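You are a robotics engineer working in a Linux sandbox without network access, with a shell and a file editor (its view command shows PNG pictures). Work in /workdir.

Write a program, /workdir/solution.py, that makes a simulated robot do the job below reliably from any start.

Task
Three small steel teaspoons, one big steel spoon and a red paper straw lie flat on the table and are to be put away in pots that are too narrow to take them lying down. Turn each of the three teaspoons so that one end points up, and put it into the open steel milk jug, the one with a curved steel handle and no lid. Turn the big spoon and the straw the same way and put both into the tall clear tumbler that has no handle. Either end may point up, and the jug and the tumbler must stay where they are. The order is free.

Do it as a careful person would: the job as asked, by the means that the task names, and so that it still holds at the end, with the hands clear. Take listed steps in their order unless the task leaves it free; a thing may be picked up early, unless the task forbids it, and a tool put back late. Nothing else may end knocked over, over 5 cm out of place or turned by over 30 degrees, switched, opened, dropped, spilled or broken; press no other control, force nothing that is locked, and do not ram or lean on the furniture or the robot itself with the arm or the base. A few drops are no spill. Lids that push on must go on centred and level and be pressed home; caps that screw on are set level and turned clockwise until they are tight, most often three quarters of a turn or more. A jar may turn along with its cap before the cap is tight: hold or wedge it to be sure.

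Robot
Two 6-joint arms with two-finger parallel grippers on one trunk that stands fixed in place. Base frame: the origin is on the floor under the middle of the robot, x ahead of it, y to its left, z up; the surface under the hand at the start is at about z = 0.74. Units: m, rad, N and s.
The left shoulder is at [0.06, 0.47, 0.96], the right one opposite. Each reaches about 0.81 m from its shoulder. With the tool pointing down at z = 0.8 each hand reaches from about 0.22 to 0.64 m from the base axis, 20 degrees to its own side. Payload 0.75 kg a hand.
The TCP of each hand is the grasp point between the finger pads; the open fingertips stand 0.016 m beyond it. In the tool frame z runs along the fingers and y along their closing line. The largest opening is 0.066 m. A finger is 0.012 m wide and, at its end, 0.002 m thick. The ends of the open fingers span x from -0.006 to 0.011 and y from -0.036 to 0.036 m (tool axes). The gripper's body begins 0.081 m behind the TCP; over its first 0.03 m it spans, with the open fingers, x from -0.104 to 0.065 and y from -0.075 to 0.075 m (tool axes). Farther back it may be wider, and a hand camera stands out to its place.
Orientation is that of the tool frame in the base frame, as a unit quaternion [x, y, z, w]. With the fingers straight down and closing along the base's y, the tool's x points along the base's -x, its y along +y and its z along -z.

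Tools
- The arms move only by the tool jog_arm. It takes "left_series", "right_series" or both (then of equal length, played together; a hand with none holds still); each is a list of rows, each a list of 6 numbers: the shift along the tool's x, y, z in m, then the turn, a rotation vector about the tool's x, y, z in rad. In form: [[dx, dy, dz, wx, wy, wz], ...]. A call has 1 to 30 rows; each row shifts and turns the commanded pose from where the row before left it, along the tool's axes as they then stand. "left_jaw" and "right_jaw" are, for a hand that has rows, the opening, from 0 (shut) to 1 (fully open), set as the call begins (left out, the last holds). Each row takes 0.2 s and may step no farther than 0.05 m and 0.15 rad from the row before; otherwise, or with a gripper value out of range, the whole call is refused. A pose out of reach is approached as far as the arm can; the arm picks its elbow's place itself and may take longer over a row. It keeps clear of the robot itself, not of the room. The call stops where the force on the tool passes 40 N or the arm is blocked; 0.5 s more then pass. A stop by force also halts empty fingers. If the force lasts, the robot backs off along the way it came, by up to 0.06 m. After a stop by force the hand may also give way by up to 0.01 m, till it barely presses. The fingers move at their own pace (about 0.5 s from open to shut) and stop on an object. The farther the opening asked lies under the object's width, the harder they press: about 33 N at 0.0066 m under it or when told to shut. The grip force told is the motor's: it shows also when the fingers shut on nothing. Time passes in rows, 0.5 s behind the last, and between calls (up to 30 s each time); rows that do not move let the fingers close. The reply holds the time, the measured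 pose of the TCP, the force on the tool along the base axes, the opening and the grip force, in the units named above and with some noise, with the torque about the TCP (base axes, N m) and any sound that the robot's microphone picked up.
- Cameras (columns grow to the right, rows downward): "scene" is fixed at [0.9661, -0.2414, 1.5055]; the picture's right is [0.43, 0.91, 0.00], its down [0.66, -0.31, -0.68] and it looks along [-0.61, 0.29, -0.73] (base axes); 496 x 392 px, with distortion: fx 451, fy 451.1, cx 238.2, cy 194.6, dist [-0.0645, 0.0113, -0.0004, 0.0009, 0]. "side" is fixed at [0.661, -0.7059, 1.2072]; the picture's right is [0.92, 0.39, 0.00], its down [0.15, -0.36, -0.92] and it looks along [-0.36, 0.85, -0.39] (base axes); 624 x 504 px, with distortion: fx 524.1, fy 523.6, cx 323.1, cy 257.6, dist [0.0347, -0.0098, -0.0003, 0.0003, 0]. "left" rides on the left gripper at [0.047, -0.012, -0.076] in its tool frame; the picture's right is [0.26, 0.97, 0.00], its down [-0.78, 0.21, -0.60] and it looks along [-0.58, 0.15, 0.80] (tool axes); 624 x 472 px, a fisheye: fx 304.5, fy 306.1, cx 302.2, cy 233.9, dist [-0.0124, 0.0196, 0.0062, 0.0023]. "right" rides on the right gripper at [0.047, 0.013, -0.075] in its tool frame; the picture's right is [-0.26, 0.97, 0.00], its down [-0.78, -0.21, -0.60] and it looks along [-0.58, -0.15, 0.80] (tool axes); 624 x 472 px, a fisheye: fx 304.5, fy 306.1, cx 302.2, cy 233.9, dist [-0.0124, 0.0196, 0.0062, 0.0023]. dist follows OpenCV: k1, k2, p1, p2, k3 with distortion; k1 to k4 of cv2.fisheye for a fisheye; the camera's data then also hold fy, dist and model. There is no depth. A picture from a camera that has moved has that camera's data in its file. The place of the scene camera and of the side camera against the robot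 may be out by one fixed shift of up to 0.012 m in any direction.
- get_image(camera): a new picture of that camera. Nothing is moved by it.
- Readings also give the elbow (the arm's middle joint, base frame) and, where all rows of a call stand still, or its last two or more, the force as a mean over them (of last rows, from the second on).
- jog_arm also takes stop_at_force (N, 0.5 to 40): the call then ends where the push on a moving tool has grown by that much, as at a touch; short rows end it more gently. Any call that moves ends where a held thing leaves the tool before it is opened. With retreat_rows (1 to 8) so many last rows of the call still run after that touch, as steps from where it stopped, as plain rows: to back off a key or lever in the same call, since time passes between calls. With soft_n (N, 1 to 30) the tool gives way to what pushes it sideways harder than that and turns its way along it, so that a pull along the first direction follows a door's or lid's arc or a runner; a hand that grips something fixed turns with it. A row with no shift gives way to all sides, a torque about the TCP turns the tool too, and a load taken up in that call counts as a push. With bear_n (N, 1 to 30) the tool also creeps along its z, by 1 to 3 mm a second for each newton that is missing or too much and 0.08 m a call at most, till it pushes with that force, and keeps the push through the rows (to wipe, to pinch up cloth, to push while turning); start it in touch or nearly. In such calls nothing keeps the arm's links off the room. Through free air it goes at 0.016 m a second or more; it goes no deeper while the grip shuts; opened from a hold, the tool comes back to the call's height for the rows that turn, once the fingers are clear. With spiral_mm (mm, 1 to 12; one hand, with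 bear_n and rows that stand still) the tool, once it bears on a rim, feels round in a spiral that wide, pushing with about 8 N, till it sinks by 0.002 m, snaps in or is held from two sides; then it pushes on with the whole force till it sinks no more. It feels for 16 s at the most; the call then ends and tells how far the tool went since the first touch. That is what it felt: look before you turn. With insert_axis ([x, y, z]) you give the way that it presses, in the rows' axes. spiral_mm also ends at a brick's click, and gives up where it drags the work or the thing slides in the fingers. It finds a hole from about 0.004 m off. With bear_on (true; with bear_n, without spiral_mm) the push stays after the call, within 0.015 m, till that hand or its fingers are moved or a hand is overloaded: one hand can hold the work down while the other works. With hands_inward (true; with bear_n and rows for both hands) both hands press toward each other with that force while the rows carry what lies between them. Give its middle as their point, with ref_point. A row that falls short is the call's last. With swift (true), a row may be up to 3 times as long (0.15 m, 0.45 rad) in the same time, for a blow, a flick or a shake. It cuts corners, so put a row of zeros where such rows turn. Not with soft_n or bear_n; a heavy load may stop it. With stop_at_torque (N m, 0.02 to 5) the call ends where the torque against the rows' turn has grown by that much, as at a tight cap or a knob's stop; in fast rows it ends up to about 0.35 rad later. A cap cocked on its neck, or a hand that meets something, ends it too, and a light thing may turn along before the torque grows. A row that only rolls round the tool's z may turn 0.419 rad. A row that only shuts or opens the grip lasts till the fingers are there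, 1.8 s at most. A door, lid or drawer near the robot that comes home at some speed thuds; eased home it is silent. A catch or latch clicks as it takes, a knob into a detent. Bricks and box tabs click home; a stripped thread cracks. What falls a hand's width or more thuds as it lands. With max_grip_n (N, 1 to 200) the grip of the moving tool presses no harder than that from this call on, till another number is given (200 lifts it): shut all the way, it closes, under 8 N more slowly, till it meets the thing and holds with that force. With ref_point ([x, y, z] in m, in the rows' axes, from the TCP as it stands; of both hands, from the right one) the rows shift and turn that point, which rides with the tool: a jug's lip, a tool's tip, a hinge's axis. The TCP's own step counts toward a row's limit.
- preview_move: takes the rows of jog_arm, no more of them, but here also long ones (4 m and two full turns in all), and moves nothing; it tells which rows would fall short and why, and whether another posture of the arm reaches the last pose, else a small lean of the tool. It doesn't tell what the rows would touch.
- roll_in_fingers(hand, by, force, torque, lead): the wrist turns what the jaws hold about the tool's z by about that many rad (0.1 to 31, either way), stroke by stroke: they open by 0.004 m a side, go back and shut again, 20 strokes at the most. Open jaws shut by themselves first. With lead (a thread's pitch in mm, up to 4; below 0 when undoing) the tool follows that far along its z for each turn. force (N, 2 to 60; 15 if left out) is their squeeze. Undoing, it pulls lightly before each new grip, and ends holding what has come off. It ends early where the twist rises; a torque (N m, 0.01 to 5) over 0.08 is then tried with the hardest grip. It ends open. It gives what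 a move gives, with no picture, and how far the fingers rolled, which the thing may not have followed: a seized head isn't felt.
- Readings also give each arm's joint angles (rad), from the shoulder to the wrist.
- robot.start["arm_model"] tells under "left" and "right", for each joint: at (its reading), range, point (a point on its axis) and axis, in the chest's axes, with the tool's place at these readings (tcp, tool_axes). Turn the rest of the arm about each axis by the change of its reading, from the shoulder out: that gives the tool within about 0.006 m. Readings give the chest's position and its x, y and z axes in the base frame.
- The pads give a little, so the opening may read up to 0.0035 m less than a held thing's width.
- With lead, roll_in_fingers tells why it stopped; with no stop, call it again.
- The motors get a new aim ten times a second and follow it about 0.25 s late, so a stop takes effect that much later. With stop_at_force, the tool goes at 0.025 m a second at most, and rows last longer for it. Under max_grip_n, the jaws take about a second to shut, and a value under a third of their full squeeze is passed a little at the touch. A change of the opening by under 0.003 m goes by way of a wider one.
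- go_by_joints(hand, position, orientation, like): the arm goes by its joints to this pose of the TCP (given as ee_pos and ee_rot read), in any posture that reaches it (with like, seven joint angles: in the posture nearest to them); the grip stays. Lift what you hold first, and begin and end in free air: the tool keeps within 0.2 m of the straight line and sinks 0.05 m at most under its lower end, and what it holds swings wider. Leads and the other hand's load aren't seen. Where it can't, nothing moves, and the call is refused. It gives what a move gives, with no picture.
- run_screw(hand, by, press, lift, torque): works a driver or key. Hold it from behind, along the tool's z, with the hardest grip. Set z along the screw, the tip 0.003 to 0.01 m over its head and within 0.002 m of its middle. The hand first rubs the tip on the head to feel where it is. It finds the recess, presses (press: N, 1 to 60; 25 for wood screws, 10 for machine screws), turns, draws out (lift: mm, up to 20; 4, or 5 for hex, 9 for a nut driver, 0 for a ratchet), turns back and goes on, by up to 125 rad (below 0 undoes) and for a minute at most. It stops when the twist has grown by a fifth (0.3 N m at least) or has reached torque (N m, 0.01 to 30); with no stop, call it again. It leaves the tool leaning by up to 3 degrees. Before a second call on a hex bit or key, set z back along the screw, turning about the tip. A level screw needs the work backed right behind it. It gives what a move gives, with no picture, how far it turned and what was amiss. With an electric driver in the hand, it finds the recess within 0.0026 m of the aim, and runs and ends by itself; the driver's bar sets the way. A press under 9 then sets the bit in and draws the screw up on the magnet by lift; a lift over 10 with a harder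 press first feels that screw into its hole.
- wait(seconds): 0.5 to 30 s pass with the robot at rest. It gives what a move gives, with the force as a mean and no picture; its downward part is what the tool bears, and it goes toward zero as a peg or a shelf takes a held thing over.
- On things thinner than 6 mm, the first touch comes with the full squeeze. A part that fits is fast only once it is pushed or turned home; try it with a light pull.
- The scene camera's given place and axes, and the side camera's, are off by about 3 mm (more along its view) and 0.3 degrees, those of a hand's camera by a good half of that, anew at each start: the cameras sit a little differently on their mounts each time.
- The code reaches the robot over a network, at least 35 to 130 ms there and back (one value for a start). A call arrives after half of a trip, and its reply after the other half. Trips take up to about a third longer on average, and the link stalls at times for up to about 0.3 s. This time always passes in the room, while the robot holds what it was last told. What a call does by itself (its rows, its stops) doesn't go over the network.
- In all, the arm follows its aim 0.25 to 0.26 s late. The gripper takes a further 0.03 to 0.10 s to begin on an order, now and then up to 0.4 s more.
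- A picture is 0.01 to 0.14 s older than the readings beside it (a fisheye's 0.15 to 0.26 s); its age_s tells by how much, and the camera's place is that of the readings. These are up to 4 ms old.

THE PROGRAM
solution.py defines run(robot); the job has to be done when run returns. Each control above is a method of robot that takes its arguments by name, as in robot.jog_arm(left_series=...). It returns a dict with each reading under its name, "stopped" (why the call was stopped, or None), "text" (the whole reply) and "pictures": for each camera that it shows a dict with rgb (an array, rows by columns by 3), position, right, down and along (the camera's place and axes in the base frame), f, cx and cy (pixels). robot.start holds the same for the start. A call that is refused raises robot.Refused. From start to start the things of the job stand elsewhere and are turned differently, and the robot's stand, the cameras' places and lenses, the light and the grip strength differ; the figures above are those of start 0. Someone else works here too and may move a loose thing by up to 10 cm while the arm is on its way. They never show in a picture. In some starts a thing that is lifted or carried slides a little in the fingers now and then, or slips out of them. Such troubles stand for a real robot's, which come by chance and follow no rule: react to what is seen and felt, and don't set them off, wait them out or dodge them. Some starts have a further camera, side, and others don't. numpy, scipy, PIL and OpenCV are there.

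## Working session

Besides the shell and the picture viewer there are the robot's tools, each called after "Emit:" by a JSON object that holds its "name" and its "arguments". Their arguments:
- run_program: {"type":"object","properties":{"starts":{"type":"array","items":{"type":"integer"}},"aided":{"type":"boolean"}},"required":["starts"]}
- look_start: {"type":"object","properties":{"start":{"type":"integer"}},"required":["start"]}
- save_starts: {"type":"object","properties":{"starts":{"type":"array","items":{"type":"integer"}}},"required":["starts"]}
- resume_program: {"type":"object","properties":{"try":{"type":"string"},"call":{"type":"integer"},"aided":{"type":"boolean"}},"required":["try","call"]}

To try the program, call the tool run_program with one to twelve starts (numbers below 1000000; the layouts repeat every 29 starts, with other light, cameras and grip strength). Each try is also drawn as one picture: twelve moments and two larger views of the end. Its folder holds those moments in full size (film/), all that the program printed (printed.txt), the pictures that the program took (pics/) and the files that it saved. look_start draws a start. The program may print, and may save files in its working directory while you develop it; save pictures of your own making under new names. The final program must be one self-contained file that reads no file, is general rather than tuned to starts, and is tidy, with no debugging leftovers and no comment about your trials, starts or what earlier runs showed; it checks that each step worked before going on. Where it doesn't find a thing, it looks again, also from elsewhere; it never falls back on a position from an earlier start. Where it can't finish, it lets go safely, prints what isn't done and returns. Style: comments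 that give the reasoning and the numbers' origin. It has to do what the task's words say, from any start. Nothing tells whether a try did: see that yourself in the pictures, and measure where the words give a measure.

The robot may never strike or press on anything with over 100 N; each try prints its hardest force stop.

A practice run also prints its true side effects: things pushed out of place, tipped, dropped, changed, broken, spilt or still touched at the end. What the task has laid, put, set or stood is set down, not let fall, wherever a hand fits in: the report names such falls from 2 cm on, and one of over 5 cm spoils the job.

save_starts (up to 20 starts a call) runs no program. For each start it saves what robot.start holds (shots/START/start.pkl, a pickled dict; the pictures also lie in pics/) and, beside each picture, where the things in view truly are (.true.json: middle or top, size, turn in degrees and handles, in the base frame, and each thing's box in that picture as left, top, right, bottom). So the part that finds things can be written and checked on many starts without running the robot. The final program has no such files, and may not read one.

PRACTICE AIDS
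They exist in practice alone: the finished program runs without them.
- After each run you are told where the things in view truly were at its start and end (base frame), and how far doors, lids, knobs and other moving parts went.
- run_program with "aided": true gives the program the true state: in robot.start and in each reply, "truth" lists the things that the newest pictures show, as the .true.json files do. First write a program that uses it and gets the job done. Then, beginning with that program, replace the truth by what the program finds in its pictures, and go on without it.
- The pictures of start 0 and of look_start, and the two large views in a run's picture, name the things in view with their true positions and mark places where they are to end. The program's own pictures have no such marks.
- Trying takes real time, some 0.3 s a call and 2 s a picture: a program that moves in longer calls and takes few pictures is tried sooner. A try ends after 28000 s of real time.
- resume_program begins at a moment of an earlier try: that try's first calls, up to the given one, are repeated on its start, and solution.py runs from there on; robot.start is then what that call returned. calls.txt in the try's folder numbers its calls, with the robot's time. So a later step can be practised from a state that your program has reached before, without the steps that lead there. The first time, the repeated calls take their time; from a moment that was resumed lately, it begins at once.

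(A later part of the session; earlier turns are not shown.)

```bash
cd /workdir; cat src/60_plan.py
```

```text
# ---------------------------------------------------------------- planning

CRUISE = 0.86        # between places, all of a hand and its load stays above the pots' rims
HOVER = 0.135        # a hand that rises by this from the table is at cruising height
POT_FLOOR = TABLE + 0.006
GREATEST_FALL = 0.04  # nothing is let go higher over a pot's floor
PICK_GAP = 0.028     # leaves 8 mm on each side of the widest handle
RELEASE_GAP = 0.022  # frees every handle, and keeps the fingers over the mouth
STAGING_COST = 4.6   # a comfortable grasp and insertion cost 1 to 3; above this, a detour pays


@dataclass(eq=False)
class Hold:
    """How a thing lies in a hand: the end that is to go down and the other end, in tool axes."""
    kind: Kind
    tip: np.ndarray
    top: np.ndarray

    @classmethod
    def of(cls, thing, tcp, tool):
        """Closing fingers draw the thing into their middle plane."""
        ends = at_height(thing.points(np.array([0.5, -0.5]) * thing.kind.length), TABLE + 0.006)
        return cls(thing.kind, *((ends - tcp) @ tool * [1, 0, 1]))

    @property
    def pitch(self):
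        """The tool's pitch, in the sense of tool_frame, at which the thing lies level."""
        return np.arctan2((self.tip - self.top)[2], (self.top - self.tip)[0])

    @property
    def grasp(self):
        """The grasp, in the sense of grasp_pose, with which the hand can lay the thing down."""
        flip = np.pi * (self.tip[0] > self.top[0])
        along = (FINGERTIP * UP - (self.tip + self.top) / 2) @ unit(self.tip - self.top)
        # A thing that has swung farther than the hand can lean is swung back by the table.
        return along, np.clip(wrapped(self.pitch + flip), -0.55, 0.55), flip, 0.0

    def balls(self):
        share = np.linspace(-0.46, 0.46, 12)
        centres = self.top + (share[:, None] + 0.5) * (self.tip - self.top)
        return np.column_stack([centres, np.maximum(0.7 * self.kind.half_width(share), 0.005)])


class Room:
    """All that stands on the table, and the plate, as distance maps at a number of heights."""

    def __init__(self, clutter, pots, things):
        heights = TABLE + clutter

        def stand(place, radius, top):
            np.maximum(heights, top * (norm(GRID - place) < radius), out=heights)

        for pot in pots:
            stand(pot.place, pot.radius + 0.002, pot.rim + 0.002)
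            stand(pot.place, pot.radius + pot.spout, pot.rim - 0.02)
            if pot.spout:
                # The handle is opposite the spout and reaches 0.08 m from the axis.
                for out, radius, below in ((0.038, 0.011, -0.002), (-0.05, 0.012, 0.003), (-0.068, 0.012, 0.006)):
                    stand(pot.place + out * level(pot.heading)[:2], radius, pot.rim - below)
            # What is in a pot leans on its rim at up to 30 degrees, away from the hand that let go.
            for kind, lean in pot.contents:
                stand(pot.place + 0.32 * kind.length * level(lean)[:2], 0.13 * kind.length,
                      POT_FLOOR + 0.96 * kind.length)
        for thing in things:
            for share in np.linspace(-0.48, 0.48, 25):
                stand(thing.points(share * thing.kind.length), thing.kind.half_width(share) + 0.001, TABLE + 0.015)
        heights[GRID[..., 0] < PLATE_FRONT] = PLATE_TOP
        heights = heights.round(3)
        self.layers = [(top, CELL * cv2.distanceTransform((heights < top).astype(np.uint8), cv2.DIST_L2, 5))
                       for top in np.unique(heights[heights > TABLE + 0.001])]

    def clearance(self, centres, radii):
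        """For each row of balls, the least distance to anything but the table itself."""
        return np.min([(np.hypot(read_map(distance, centres), np.maximum(centres[..., 2] - top, 0)) - radii).min(1)
                       for top, distance in self.layers], 0)


def own_clearance(arm, q):
    """How far the large housing on the gripper is from the arm's own forearm."""
    centres, radii = arm_balls(arm, q, HOUSING_BALLS)
    count = len(HOUSING_BALLS)
    return (norm(centres[:, :count, None] - centres[:, None, count:]) - radii[:count, None] - 0.03).min((1, 2))


def clearance_between(balls, other_balls):
    """For each row of the first balls, the least distance to any of the others."""
    (centres, radii), (others, other_radii) = balls, other_balls
    gaps = norm(centres[:, :, None, None] - others.reshape(-1, len(other_radii), 3)) - other_radii
    return (gaps.min((2, 3)) - radii).min(1)


def stroke_cost(arm, room, low, high, tool, gap):
    """The cost of moving the tool up and down between two places; infinite if it can't be done.

    In a room made of upright things the lowest posture has the least room. The fingers are
    placed to within 3 mm; the body, which an error in the tool's lean moves more, gets 9 mm."""
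    bottom, top = arm.posture(low, tool), arm.posture(high, tool)
    cost = np.full(len(low), np.inf)
    good = np.flatnonzero(np.abs(top - bottom).max(1) < 1.2)
    good = good[np.minimum(own_clearance(arm, bottom[good]), own_clearance(arm, top[good])) > 0.005]
    if len(good):
        q = np.stack([bottom[good], top[good]])
        centres, radii = arm_balls(arm, q[0], hand_balls(gap))
        fingers = len(finger_balls(gap))
        spare = room.clearance(centres, radii + np.where(np.arange(len(radii)) < fingers, 0.003, 0.009))
        spare = np.minimum(spare, (centres[..., 2] - radii)[:, fingers:].min(1) - TABLE - 0.025)
        # Near the ends of its reach or of a joint's range, or with a nearly straight wrist,
        # the arm has no room for corrections.
        ease = np.minimum(np.minimum(q - arm.kin.limits[:, 0], arm.kin.limits[:, 1] - q).min(-1), q[..., 4] - 0.1)
        points = arm.kin.forward(q)[2]
        stretch = sum(arm.kin.lengths) - norm(points[..., 4, :] - arm.kin.shoulder)
        cost[good] = np.where(spare > 0, 2 * np.exp(-np.abs(spare) / 0.006) + 2 * np.exp(-ease.min(0) / 0.12)
                              + 3 * np.exp(-stretch.min(0) / 0.015), np.inf)
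    return cost


def grasp_pose(place, heading, along, pitch, flip=0.0, roll=0.0):
    """The pose with the fingertips on the table, astride a thing at `along` from its middle."""
    tool = tool_frame(heading + flip, pitch, roll)
    # A leaning fingertip touches with its corner, 9 mm from its middle.
    rise = 0.009 * np.abs(np.sin(pitch)) + PICK_GAP / 2 * np.abs(np.sin(roll))
    tips = at_height(place, TABLE) + np.asarray(along)[..., None] * level(heading) + np.asarray(rise)[..., None] * UP
    return tips - FINGERTIP * tool[..., 2], tool


def grasp_cost(arm, room, *grasp):
    tcp, tool = grasp_pose(*grasp)
    tcp, tool = tcp.reshape(-1, 3), tool.reshape(-1, 3, 3)
    return stroke_cost(arm, room, tcp, tcp + HOVER * UP, tool, PICK_GAP)


@dataclass(eq=False)
class Insertion:
    """The way into a pot: the tool's axes, and the TCP above the mouth and at the release."""
    cost: float
    heading: float
    tool: np.ndarray
    above: np.ndarray
    inside: np.ndarray


def plan_insertion(arm, room, pot, hold, near=None):
    """The best way to stand the held thing in the pot.

    With `near`, it is at about that heading, and may use the lean and drop kept in reserve for a
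    thing that hangs otherwise than it was meant to."""
    headings, leans, fall = np.radians(np.arange(-100, 101, 5)), [7, 12, 17], 0.032
    if near is not None:
        headings, leans, fall = near + np.radians([-10, -5, 0, 5, 10]), [2, 7, 12, 17, 22, 27], GREATEST_FALL
    # The fingers don't fit into a pot, so a short thing has to slide the last of the way by itself.
    drops = np.arange(0.003, min(fall, pot.rim - POT_FLOOR - hold.kind.safe_depth), 0.004)
    heading, lean, drop = all_of(headings, np.radians(leans), drops)
    tool, ahead = hanging_frame(heading, hold.pitch + lean), level(heading)
    # The tip enters at the mouth's middle. Leaning away from the hand, the thing ends with its tip
    # and its crossing of the rim equally far from the axis, and tips away when it is let go.
    back = (pot.rim - POT_FLOOR - drop) / 2 * np.tan(lean)
    above = at_height(pot.place, pot.rim + 0.03) - tool @ hold.tip
    inside = at_height(pot.place, POT_FLOOR) + drop[:, None] * UP - back[:, None] * ahead - tool @ hold.tip
    cost = stroke_cost(arm, room, inside, above, tool, RELEASE_GAP)
    cost += ((lean - np.radians(10)) / np.radians(10)) ** 2 + drop / 0.025
    for _, earlier in pot.contents:
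        cost += 0.5 * (1 - np.cos(heading - earlier))
    if near is not None:
        cost += 3 * np.abs(heading - near)
    k = cost.argmin()
    return Insertion(cost[k], heading[k], tool[k], above[k], inside[k])


def end_grasps(arm, room, pot, kind):
    """Grasps near the end from which this arm can stand the thing in the pot: along, pitch, cost."""
    # A spoon's handle lies flat on the table near its end, where the pads would only nip it. From a
    # third of its length on it is 5 mm up, rising at 11 degrees, and near the centre of mass.
    shares, best_pitch = ([0.33, 0.37, 0.41], 11) if kind.is_spoon else ([0.14, 0.2, 0.26, 0.32, 0.38], 0)
    share, pitch = all_of(shares, np.radians([0, 6, 12, 18, 26]))
    along, thing = (share - 0.5) * kind.length, Thing(kind, np.zeros(2), 0.0)
    cost = np.array([plan_insertion(arm, room, pot, Hold.of(thing, *grasp_pose(thing.place, 0.0, *grasp))).cost
                     for grasp in zip(along, pitch)])
    # A pad that is askew to a low thing covers less of it, and near the end it is soon off it.
    cost += ((np.degrees(pitch) - best_pitch) / 18) ** 2 + 0.06 / share
    good = np.isfinite(cost)
    return along[good], pitch[good], cost[good]


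@dataclass(eq=False)
class Plan:
    """Which arm takes the thing and how, and whether it can put it away from that grasp."""
    cost: float
    arm: Arm
    grasp: tuple
    direct: bool = True


def plan_pick(arms, room, pot, thing):
    """Take the thing to its pot directly if that is comfortable, else lay it better first."""
    kind, plans = thing.kind, []
    grasps = {arm: end_grasps(arm, room, pot, kind) for arm in arms}
    for arm, (along, pitch, cost) in grasps.items():
        # Either end of the straw may go down, which is the same as a flipped hand at its other end.
        for flip in [0.0] if kind.is_spoon else [0.0, np.pi]:
            total = cost + grasp_cost(arm, room, thing.place, thing.heading + flip, along, pitch)
            plans += [Plan(c, arm, (a * np.cos(flip), p, flip, 0.0)) for c, a, p in zip(total, along, pitch)]
    best = min(plans, key=lambda plan: plan.cost, default=Plan(np.inf, None, ()))
    if best.cost > STAGING_COST:
        best = min([best, *plan_staging(room, thing, grasps)], key=lambda plan: plan.cost)
    if not np.isfinite(best.cost):
        raise Setback(f"no hand can get at the {kind.name}")
    return best


def resting_places(room, kind, grasps):
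    """Free places and headings for a thing, and the cost of taking it to its pot from there."""
    x, y, heading = all_of(np.arange(0.3, 0.5, 0.03), np.arange(-0.35, 0.36, 0.035),
                           np.arange(0, 2 * np.pi, np.pi / 8))
    places, along = np.column_stack([x, y]), np.linspace(-0.5, 0.5, 9)[:, None] * kind.length
    axis = at_height(places, TABLE)[:, None] + along * level(heading)[:, None]
    # Well clear of all else, and of the table's edge, which may be up to 6 cm short of the plate.
    free = (room.clearance(axis, np.zeros(9)) > 0.035) & (axis[..., 0].min(1) > PLATE_FRONT + 0.09)
    places, heading = places[free], heading[free]
    if not len(places):
        raise Setback(f"there is no free place for the {kind.name}")
    later = np.full(len(places), 100.0)
    for arm, (along, pitch, cost) in grasps.items():
        for k in cost.argsort()[:4]:
            later = np.minimum(later, cost[k] + grasp_cost(arm, room, places, heading, along[k], pitch[k]))
    return places, heading, later


def plan_staging(room, thing, grasps):
    """Grasps anywhere along the thing, with which an arm can lay it where an end grasp will do."""
    kind = thing.kind
    places, heading, later = resting_places(room, kind, grasps)
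    shares = np.linspace(-0.13, 0.11, 5) if kind.is_spoon else np.linspace(-0.36, 0.36, 7)
    options = along, pitch, flip, roll = all_of(shares * kind.length, np.radians(np.arange(-30, 31, 10)),
                                                [0.0, np.pi], np.radians(np.arange(-32, 33, 8)))
    for arm in grasps:
        # A sideways lean keeps one fingertip off the table; it suits the middle, where a handle arches.
        now = (grasp_cost(arm, room, thing.place, thing.heading, *options) + (pitch / np.radians(30)) ** 2
               + 6 * np.abs(roll) + (4 + 120 * np.abs(roll)) * np.abs(along))
        for k in now.argsort()[:8]:
            laying = grasp_cost(arm, room, places, heading, along[k], pitch[k], flip[k])
            yield Plan(now[k] + (laying + later).min() + STAGING_COST / 2, arm,
                       tuple(option[k] for option in options), direct=False)


def plan_laying(arm, arms, room, pot):
    """Where the arm best lays what it holds, to be taken anew."""
    kind = arm.held.kind
    places, heading, later = resting_places(room, kind, {taker: end_grasps(taker, room, pot, kind) for taker in arms})
    cost = later + grasp_cost(arm, room, places, heading, *arm.held.grasp) + 2 * norm(places - arm.pose()[0][:2])
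    if not np.isfinite(cost.min()):
        raise Setback(f"the {kind.name} can't be laid down from this grip")
    return Thing(kind, places[cost.argmin()], heading[cost.argmin()])


def plan_watch(arm, pot, heading, holder_balls):
    """A posture from which the arm's camera sees the pot's mouth and, from the side, what hangs over it."""
    askew, side, distance, slope = all_of(np.radians(np.arange(-50, 51, 10)), [-1, 1], [0.24, 0.28, 0.33, 0.39],
                                          np.radians([25, 35, 45]))
    bearing = heading + side * np.pi / 2 + askew
    # The sight line is 16 degrees off the tool's z, where the picture is free of the fingers.
    tool = tool_frame(bearing, np.radians(90 - 16) - slope)
    sight = np.cos(slope)[:, None] * level(bearing) - np.sin(slope)[:, None] * UP
    q = arm.posture(at_height(pot.place, pot.rim + 0.05) - distance[:, None] * sight - tool @ CAMERA_IN_TOOL, tool)
    cost = (askew / np.radians(35)) ** 2 + distance / 0.1 + np.abs(slope - np.radians(35)) / np.radians(20)
    for k in cost.argsort():
        if not np.isnan(q[k]).any() and own_clearance(arm, q[[k]]) > 0.005:
            if clearance_between(arm_balls(arm, q[[k]], hand_balls(FULL_GAP)), holder_balls) > 0.035:
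                return q[k]
    raise Setback(f"the {arm.name} hand finds no place from which to watch the {pot.name}")


def plan_route(arm, end, room, other, via):
    """Postures from the arm's goal to `end`, at cruising height and clear of the other arm."""
    in_tool, other_balls = arm.balls(), arm_balls(other, other.q, other.balls())

    def spare(path):
        centres, radii = arm_balls(arm, path, in_tool)
        return np.min([room.clearance(centres, radii) - 0.015, (centres[..., 2] - radii).min(1) - CRUISE,
                       clearance_between((centres, radii), other_balls) - 0.03, own_clearance(arm, path) - 0.005], 0)

    def raised(q, height):
        tcp, tool = arm.pose(q)
        return np.vstack([q, arm.line(q, at_height(tcp, height), tool, 0.025)]) if tcp[2] < height else q[None]

    # No route can have more room than its own ends.
    needed = min(0, spare(np.array([arm.goal, end])).min()) - 0.003
    for stops, height in product([[]] + [[q] for q in via], (0, 0.94, 0.99, 1.04, 1.1, 1.16)):
        up, down = raised(arm.goal, height), raised(end, height)[::-1]
        if not np.isnan(np.vstack([up, down])).any():
            marks = [up[-1], *stops, down[0]]
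            path = np.vstack([up[1:], *map(arm.sweep, marks, marks[1:]), down[1:]])
            if spare(path).min() > needed:
                return path
    raise Setback(f"the {arm.name} arm finds no free way")
```

```bash
cd /workdir; cat src/70_job.py; cat dev/rec.py; cat dev/o.sh
```

```text
# ---------------------------------------------------------------- the job

# Where the left hand looks from (x, y, z, and heading and pitch in degrees); the right one mirrors
# it. Together they see the table from the plate to beyond the pots and turn every joint, which
# the calibration needs. The last is where a hand waits.
LOOKOUTS = [(0.33, 0.12, 1.02, -15, -20), (0.43, 0.13, 1.04, -22, 6), (0.48, 0.24, 0.99, -85, 12),
            (0.45, 0.18, 1.0, 170, -55), (0.38, 0.26, 0.98, 35, 5), (0.27, 0.4, 1.04, -40, 10)]
# Each further survey shifts them, so that what was hidden or lost in glare is seen from elsewhere.
LOOKOUT_SHIFTS = np.array([(0.0, 0.0, 0.0), (-0.02, 0.04, -0.02), (0.02, 0.02, 0.02)])
# Ways down a pot (ahead and aside of the planned one) that pass beside what is already in it.
SIDESTEPS = np.array([(0.0, 0.0), (0.005, 0.01), (0.005, -0.01), (-0.01, 0.0)])


class Job:
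    def __init__(self, robot):
        self.robot = robot
        self.arms = [Arm(robot, "left"), Arm(robot, "right")]
        self.fixed = {name: np.zeros(6) for name in robot.start["pictures"] if name not in ("left", "right")}
        self.pots, self.things, self.clutter = empty_pots(), [], np.zeros(GRID.shape[:2])
        self.surveys, self.bare_surveys = 0, 0
        self.up_to_date = False   # whether self.things is all that lies on the table
        self.tries = []           # where a hand went for something since the last success

    # ------------------------------------------------------------ moving and looking

    def other(self, arm):
        return self.arms[arm is self.arms[0]]

    def room(self, without=None):
        return Room(self.clutter, [pot for pot in self.pots.values() if pot.place is not None],
                    [thing for thing in self.things if thing is not without])

    def lookouts(self, arm, shift=0.0):
        poses = np.array(LOOKOUTS)
        return arm.posture((poses[:, :3] + shift) * [1, arm.side, 1],
                           tool_frame(np.radians(arm.side * poses[:, 3]), np.radians(poses[:, 4])))

    def travel(self, arm, posture, gap=None):
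        if np.isnan(posture).any():
            raise Setback(f"the {arm.name} arm can't reach that far")
        if np.abs(posture - arm.goal).max() > 1e-3:
            path = plan_route(arm, posture, self.room(), self.other(arm), self.lookouts(arm)[[4, 5, 3, 2]])
            arm.trim = np.zeros(6)
            arm.follow(path, gap)

    def park(self, arm):
        self.travel(arm, self.lookouts(arm)[-1])

    def look(self, *cameras):
        # A picture is up to 0.26 s older than its readings, so the arms have to be at rest that long.
        reply = self.robot.wait(seconds=0.5)
        for arm in self.arms:
            arm.note(reply)
        carriers = {arm.name: arm for arm in self.arms}
        return [View(self.robot.get_image(camera=name)["pictures"][name], self.arms, carriers.get(name),
                     self.fixed.get(name, np.zeros(6))) for name in cameras]

    def survey(self):
        """Look over the whole table with every camera; find the pots, the clutter and the things."""
        shift, views = LOOKOUT_SHIFTS[self.surveys % len(LOOKOUT_SHIFTS)], []
        self.surveys += 1
        for arm in self.arms:
            self.park(self.other(arm))
            for posture in self.lookouts(arm, shift):
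                self.travel(arm, posture, FULL_GAP)
                views += self.look(arm.name)
        views += self.look(*self.fixed)
        errors = [arm.errors for arm in self.arms] + list(self.fixed.values())
        earlier = [values.copy() for values in errors]
        # With good pictures four matches in five agree.
        if calibrate(views, self.arms) < 0.5:
            for values, old in zip(errors, earlier):
                values[:] = old
            raise Setback("the pictures don't agree with each other")
        self.find_pots(views)
        opaque = [self.pots["jug"]]
        off_pots = np.min([norm(GRID - pot.place) for pot in self.pots.values()], 0)
        self.things = self.likeliest(find_things(views, opaque, off_pots > 0.045, KINDS, 0.33))
        # Pots and things are known by their shapes and may move, so they aren't kept as clutter.
        clutter = clutter_heights(views, opaque) * (off_pots > 0.085)
        for thing in self.things:
            clutter *= thing.distance(GRID) > 0.024
        self.clutter = cv2.dilate(clutter, np.ones((3, 3)))
        self.up_to_date = True

    def find_pots(self, views):
        # A pot that can be filled stands clear of the plate and within reach of a hand.
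        places = GRID[::2, ::2].reshape(-1, 2)
        places = places[(places[:, 0] > PLATE_FRONT + 0.08) & (norm(places) < 0.74) & (np.abs(places[:, 1]) < 0.48)]
        # The jug comes first: its spout sets it apart, and its rim would also pass for a round one.
        # Its steel rim scores about 0.3, the glass one 0.2, and chance under half of that.
        for pot, least in zip(self.pots.values(), (0.15, 0.09)):
            headings = np.arange(0, 2 * np.pi, 0.4 if pot.spout else 7)
            score, place, heading = fit_rim(pot, views, places, headings)
            if pot.place is not None and norm(place - pot.place) > 0.02:
                # Handles blur a rim, so a pot counts as moved only if it shows clearly better elsewhere.
                here = fit_rim(pot, views, GRID[norm(GRID - pot.place) < 0.015], headings)
                if here[0] > 0.6 * score:
                    score, place, heading = here
            if score < least:
                raise Setback(f"the {pot.name} isn't seen")
            pot.place, pot.heading = place, heading
            places = places[norm(places - place) > 0.07]

    def missing(self, kind):
        return kind.count - sum(inside is kind for inside, _ in self.pots[kind.pot].contents)

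    def tries_at(self, thing):
        return sum(norm(place - thing.place) < 0.02 for place in self.tries)

    def likeliest(self, found):
        """As many of each kind as aren't put away, and any other that is seen beyond doubt."""
        found = sorted(found, key=lambda thing: 0.05 * self.tries_at(thing) - thing.score)
        return [thing for kind in KINDS
                for rank, thing in enumerate(thing for thing in found if thing.kind is kind)
                if rank < self.missing(kind) or (rank < kind.count and thing.score > 0.4)]

    # ------------------------------------------------------------ taking and laying

    def fetch(self, thing):
        """Take the thing and put it away, or lay it better, or find that it lies elsewhere."""
        self.tries.append(thing.place)
        pot = self.pots[thing.kind.pot]
        plan = plan_pick(self.arms, self.room(thing), pot, thing)
        arm = plan.arm
        self.park(self.other(arm))
        # With the thing's middle 4 cm ahead of upright fingers, the hand's camera sees all of it.
        flip = plan.grasp[2]
        lookouts = [self.hover(arm, thing, grasp) for grasp in ((-0.04 * np.cos(flip), 0.0, flip), plan.grasp)]
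        self.travel(arm, lookouts[int(np.isnan(lookouts[0]).any())], FULL_GAP)
        if not self.sight_from_above(arm, thing):
            return
        if np.isinf(grasp_cost(arm, self.room(thing), thing.place, thing.heading, *plan.grasp)):
            plan = plan_pick([arm], self.room(thing), pot, thing)
        self.travel(arm, self.hover(arm, thing, plan.grasp), PICK_GAP)
        self.pick(arm, thing, plan.grasp)
        if plan.direct:
            self.insert(arm, pot)
        else:
            self.lay(arm)
        self.up_to_date = True

    @staticmethod
    def hover(arm, thing, grasp):
        tcp, tool = grasp_pose(thing.place, thing.heading, *grasp)
        return arm.posture(tcp + HOVER * UP, tool)

    def sight_from_above(self, arm, thing):
        """Bring the thing's place up to date; tell whether it is still under the hand."""
        def turn(new):
            return wrapped(new.heading - thing.heading, 2 * np.pi if thing.kind.is_spoon else np.pi)

        def stayed(new):
            return norm(new.place - thing.place) < 0.015 and abs(turn(new)) < np.radians(10)

        # Someone may have moved it by 10 cm. A faint fit, as in glare, does only where it is expected.
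        found = find_things(self.look(arm.name), [self.pots["jug"]], norm(GRID - thing.place) < 0.13, [thing.kind], 0.24)
        found = [new for new in found if (stayed(new) or new.score > 0.4)
                 and not any(new.covers(other) for other in self.things if other is not thing)]
        if not found:
            self.up_to_date = False
            raise Setback(f"the {thing.kind.name} isn't where it was")
        new = max(found, key=lambda new: new.score - norm(new.place - thing.place))
        under_hand = stayed(new)
        thing.place, thing.heading = new.place, thing.heading + turn(new)
        return under_hand

    def pick(self, arm, thing, grasp):
        _, _, flip, roll = grasp
        tcp, tool = grasp_pose(thing.place, thing.heading, *grasp)
        arm.move(tcp + 0.035 * UP, tool, gap=PICK_GAP)
        arm.make_up()
        # The table gives 1.8 N for each millimetre too deep: a few make sure of a light touch.
        depth = 0.002 + 0.001 * min(self.tries_at(thing), 3)
        arm.move(tcp - depth * UP, tool, step=0.005)
        if roll:
            # The lower finger of a leaning hand rises as it closes, so the hand follows it down.
            arm.move(tcp - (depth + 0.007 * abs(np.sin(roll))) * UP, tool, gap=PICK_GAP - 0.012)
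        arm.ease()
        arm.set_gap(0.0)
        # Shut on the straw or a handle, the fingers read 4 to 11 mm; on a bowl, 18 mm or more.
        if not 0.002 < arm.gap < 0.014:
            raise Setback(f"the fingers missed the {thing.kind.name}")
        lying = thing if thing.kind.is_spoon else replace(thing, heading=thing.heading + flip)
        arm.held = Hold.of(lying, *arm.pose())
        self.things.remove(thing)
        # Till it is put away or laid down, the thing may end up anywhere.
        self.up_to_date = False
        # What lies partly under the plate is drawn out before it is lifted.
        share = np.linspace(-0.5, 0.5, 21)
        nearest = (thing.points(share * thing.kind.length)[:, 0] - thing.kind.half_width(share)).min()
        out = np.array([max(0.0, PLATE_FRONT + 0.012 - nearest), 0, 0])
        arm.move(tcp + out + 0.008 * UP, tool, step=0.008)
        arm.move(tcp + out + HOVER * UP, tool)

    def lay(self, arm):
        thing = plan_laying(arm, self.arms, self.room(), self.pots[arm.held.kind.pot])
        tcp, tool = grasp_pose(thing.place, thing.heading, *arm.held.grasp)
        self.park(self.other(arm))
        self.travel(arm, self.hover(arm, thing, arm.held.grasp))
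        arm.move(tcp + 0.03 * UP, tool)
        arm.make_up()
        arm.move(tcp + 0.001 * UP, tool, step=0.005)
        arm.ease()
        arm.held = None
        self.things.insert(0, thing)
        arm.set_gap(PICK_GAP)
        arm.move(tcp + HOVER * UP, tool)

    # ------------------------------------------------------------ putting away

    def way_in(self, arm, pot, near=None):
        way = plan_insertion(arm, self.room(), pot, arm.held, near)
        if np.isinf(way.cost):
            raise Setback(f"the {arm.held.kind.name} can't be stood in the {pot.name} from this grip")
        return way

    def insert(self, arm, pot):
        """Hang the held thing over the pot, see with the other hand how it hangs, and put it in."""
        watcher, kind, way = self.other(arm), arm.held.kind, self.way_in(arm, pot)
        # The hand stops first short of the mouth and then over it; what differs between the
        # watcher's two pictures is the hand and the thing.
        stops = [way.above + 0.015 * UP - 0.035 * level(way.heading), way.above + 0.01 * UP]
        self.travel(arm, arm.posture(stops[0], way.tool))
        holder = arm_balls(arm, arm.posture(np.array([*stops, way.inside]), way.tool), arm.balls())
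        self.travel(watcher, plan_watch(watcher, pot, way.heading, holder), FULL_GAP)
        shots = [(*self.look(watcher.name), *arm.pose())]
        arm.move(stops[1], way.tool)
        shots.append((*self.look(watcher.name), *arm.pose()))
        hold, score = sight_hold(arm.held, shots)
        # A hanging thing scores about 0.75, and reaches well beyond what the fingers alone show.
        if score < 0.45 or norm(hold.tip) < 0.04:
            raise Setback(f"the {kind.name} isn't seen in the fingers")
        arm.held, before = hold, shots[1][0]
        self.sight_pot(pot, before)
        way = self.way_in(arm, pot, way.heading)
        self.lower_into(arm, pot, way)
        arm.held = None
        arm.set_gap(RELEASE_GAP)
        arm.move(at_height(arm.pose()[0], way.above[2] + 0.01), way.tool)
        # In the steel jug one handle can't be told from the next; there the closing survey
        # has to show that nothing fell beside it.
        if pot.name == "tumbler" and sight_standing(kind, pot, *self.look(watcher.name), before) < 0.65:
            raise Setback(f"the {kind.name} isn't seen in the {pot.name}")
        pot.contents.append((kind, way.heading))
        self.tries = []
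        self.park(watcher)

    @staticmethod
    def lower_into(arm, pot, way):
        """Lower the held thing till it can be let go, feeling for what is in its way."""
        hold = arm.held
        highest = min(POT_FLOOR + GREATEST_FALL, pot.rim - hold.kind.safe_depth)
        for sidestep in at_height(turned(SIDESTEPS, way.heading), 0.0):
            # Coming from above, the hand lets its friction settle and is put right 12 mm over the rim.
            entry = way.above + 0.018 * unit(way.inside - way.above) + sidestep
            arm.move(way.above + 0.005 * UP + sidestep, way.tool)
            arm.move(entry, way.tool, step=0.01)
            arm.make_up()
            for share in np.linspace(0, 1, int(norm(way.inside - entry) / 0.015) + 2)[1:]:
                aim = entry + share * (way.inside + sidestep - entry)
                arm.move(aim, way.tool, step=0.008)
                # A free hand keeps within 3 mm of its aim. Each millimetre short presses with 0.5 N.
                if arm.pose()[0][2] > aim[2] + 0.006:
                    arm.ease()
                    break
            else:
                return
            tcp, tool = arm.pose()
            if (tcp + tool @ hold.tip)[2] < highest:
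                return
            arm.move(way.above + sidestep, way.tool)
        raise Setback(f"the {hold.kind.name} finds no way down the {pot.name}")

    def sight_pot(self, pot, view):
        """Take the pot's place from the same picture as the thing's, so that their errors cancel."""
        score, place, _ = fit_rim(pot, [view], GRID[norm(GRID - pot.place) < 0.012], np.array([pot.heading]))
        if score < 0.08:
            raise Setback(f"the {pot.name} isn't where it was")
        pot.place = place

    # ------------------------------------------------------------ the whole

    def make_ready(self):
        """Bring both hands into free air and empty them, whatever they were in the middle of."""
        for arm in self.arms:
            if not arm.held and arm.gripping:
                arm.set_gap(max(RELEASE_GAP, arm.gap + 0.01))
            centres, radii = arm_balls(arm, arm.q, arm.balls())
            short = CRUISE - (centres[:, 2] - radii).min()
            if short > 0.01:
                arm.in_step = False
                arm.rise(short + 0.015)
            if not arm.in_step:
                arm.take_over()
        for arm in self.arms:
            if arm.held:
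                self.lay(arm)

    def undone(self):
        return [f"{self.missing(kind)} x {kind.name} not seen to go into the {kind.pot}"
                for kind in KINDS if self.missing(kind) > 0] + [f"a {thing.kind.name} lies on the table"
                                                                for thing in self.things]

    def attempt(self, step):
        try:
            self.make_ready()
            step()
        except (Setback, self.robot.Refused) as setback:
            print(setback)

    def to_fetch(self):
        """What lies on the table. After two tries the others go first, after five it is given up."""
        return sorted((thing for thing in self.things if self.tries_at(thing) < 5),
                      key=lambda thing: self.tries_at(thing) // 2)

    def advance(self):
        if self.up_to_date and self.to_fetch():
            self.fetch(self.to_fetch()[0])
        else:
            self.survey()
            self.bare_surveys = 0 if self.to_fetch() else self.bare_surveys + 1

    def work(self):
        """Fetch thing after thing till a survey shows none left; if one is missing, till three do."""
        for _ in range(40):
            self.attempt(self.advance)
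            if self.bare_surveys >= (3 if self.undone() else 1):
                break
        for arm in self.arms:
            self.attempt(lambda: self.park(arm))
        print("Not done: " + "; ".join(self.undone()) if self.undone() else "All five things are put away.")


def run(robot):
    Job(robot).work()


import pickle, time, traceback
LOG = []; EV = []; OUT = open('out.txt', 'w'); POST = []
np.set_printoptions(precision=3, suppress=True, linewidth=250)
class Recorder:
    def __init__(s, robot): s._r = robot; s.start = robot.start; s.Refused = robot.Refused; LOG.append(('start', {}, robot.start))
    def __getattr__(s, n):
        f = getattr(s._r, n)
        def g(**kw):
            r = f(**kw); LOG.append((n, kw, r)); return r
        return g
def brief(x):
    if isinstance(x, Arm): return x.name
    if isinstance(x, Thing): return f'<{x.kind.name} {x.place} {np.degrees(x.heading):.0f} s{x.score:.2f}>'
    if isinstance(x, Pot): return f'<{x.name} {x.place}>'
    if isinstance(x, Hold): return f'<hold tip {x.tip*1000} pitch {np.degrees(x.pitch):.1f}>'
    if isinstance(x, Plan): return f'<plan {x.cost:.1f} {x.arm.name} {np.array(x.grasp)} {x.direct}>'
    if isinstance(x, Insertion): return f'<ins {x.cost:.1f} h{np.degrees(x.heading):.0f} {x.inside}>'
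    if isinstance(x, (list, tuple)): return '[' + ' '.join(brief(v) for v in x[:9]) + ']'
    if isinstance(x, (float, np.floating)): return f'{x:.3f}'
    if isinstance(x, np.ndarray): return str(x) if x.size < 8 else 'arr'
    if isinstance(x, (bool, np.bool_, int, str, type(None))): return str(x)
    return '.'
def traced(f, name, when=lambda *a, **k: True):
    def g(*a, **k):
        n = len(LOG)
        try: r = f(*a, **k)
        except Setback as e:
            print(n, len(LOG), name, 'SETBACK', e, file=OUT, flush=True); raise
        if name in ('Job.insert','Job.pick','Job.lay') and LOG[-1][2].get('stopped'): print('  stopped', LOG[-1][2]['stopped'], file=OUT)
        if when(*a, **k):
            print(n, len(LOG), name, brief(r), file=OUT, flush=True)
            if name in ('sight_hold', 'Job.pick', 'Job.insert', 'Job.sight_pot', 'Job.sight_from_above'):
                import copy
                EV.append((name, n, len(LOG), [copy.deepcopy(vars(x)) if isinstance(x, (Thing, Pot, Hold)) else x.name if isinstance(x, Arm) else None for x in a], dict(vars(r[0])) if name == 'sight_hold' else None))
        return r
    return g
for _n in TRACE_F if 'TRACE_F' in globals() else ('calibrate', 'find_things', 'fit_rim', 'plan_pick', 'sight_hold', 'sight_standing', 'plan_laying'):
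    if _n in globals(): globals()[_n] = traced(globals()[_n], _n)
plan_insertion = traced(plan_insertion, 'plan_insertion', lambda arm, room, pot, hold, *a, **k: hold is arm.held)
for _n in ('survey', 'sight_from_above', 'pick', 'lay', 'insert', 'sight_pot'):
    if hasattr(Job, _n): setattr(Job, _n, traced(getattr(Job, _n), 'Job.' + _n))
_send = Arm.send
def send(s, *a, **k):
    try: return _send(s, *a, **k)
    finally: POST.append((len(LOG), s.name, s.aim.copy(), s.reading.copy(), s.drag.copy(), s.trim.copy(), s.kin.inverse(*s.command)))
Arm.send = send
_init = Job.__init__
def init(s, robot): _init(s, robot); globals()['JOB'] = s
Job.__init__ = init
_run = run
def run(robot):
    t = time.process_time()
    try: _run(Recorder(robot))
    except Exception: traceback.print_exc(file=OUT); print('CRASH', traceback.format_exc().splitlines()[-1])
    finally:
        print('cpu', round(time.process_time() - t), file=OUT); OUT.close(); pickle.dump(LOG, open('log.pkl', 'wb'))
        for e in EV:
            for d in e[3] + [e[4]]:
                if isinstance(d, dict):
                    if 'kind' in d and not isinstance(d['kind'], str): d['kind'] = d['kind'].name
                    d.pop('contents', None)
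        pickle.dump(dict(arms=[a.errors for a in JOB.arms], fixed=JOB.fixed, ev=EV, post=POST, clutter=JOB.clutter), open('state.pkl', 'wb'))
#!/bin/bash
# compact trace
grep -v -E "Job.(survey|sight_pot|pick|insert|lay) None|sight_from_above True" /workdir/runs/$1/out.txt | sed -E 's/^[0-9]+ //; s/teaspoon/t/g; s/big spoon/B/g; s/straw/S/g; s/ +/ /g; s/\[ /[/g; s/0\.([0-9])/.\1/g; s/find_things/F/; s/plan_insertion.*h(-?[0-9]+).*/I\1/; s/; the commanded pose.*//; s/sight_hold/H/; s/fit_rim/rim/; s/sight_standing/stand/;s/plan_pick <plan/P/' | cut -c1-230 | awk '{if($2=="F"||$2=="calibrate"||$0~/SETBACK/) printf "\n%s",$0; else {$1=""; printf " |%s",$0}} END{print ""}'
```

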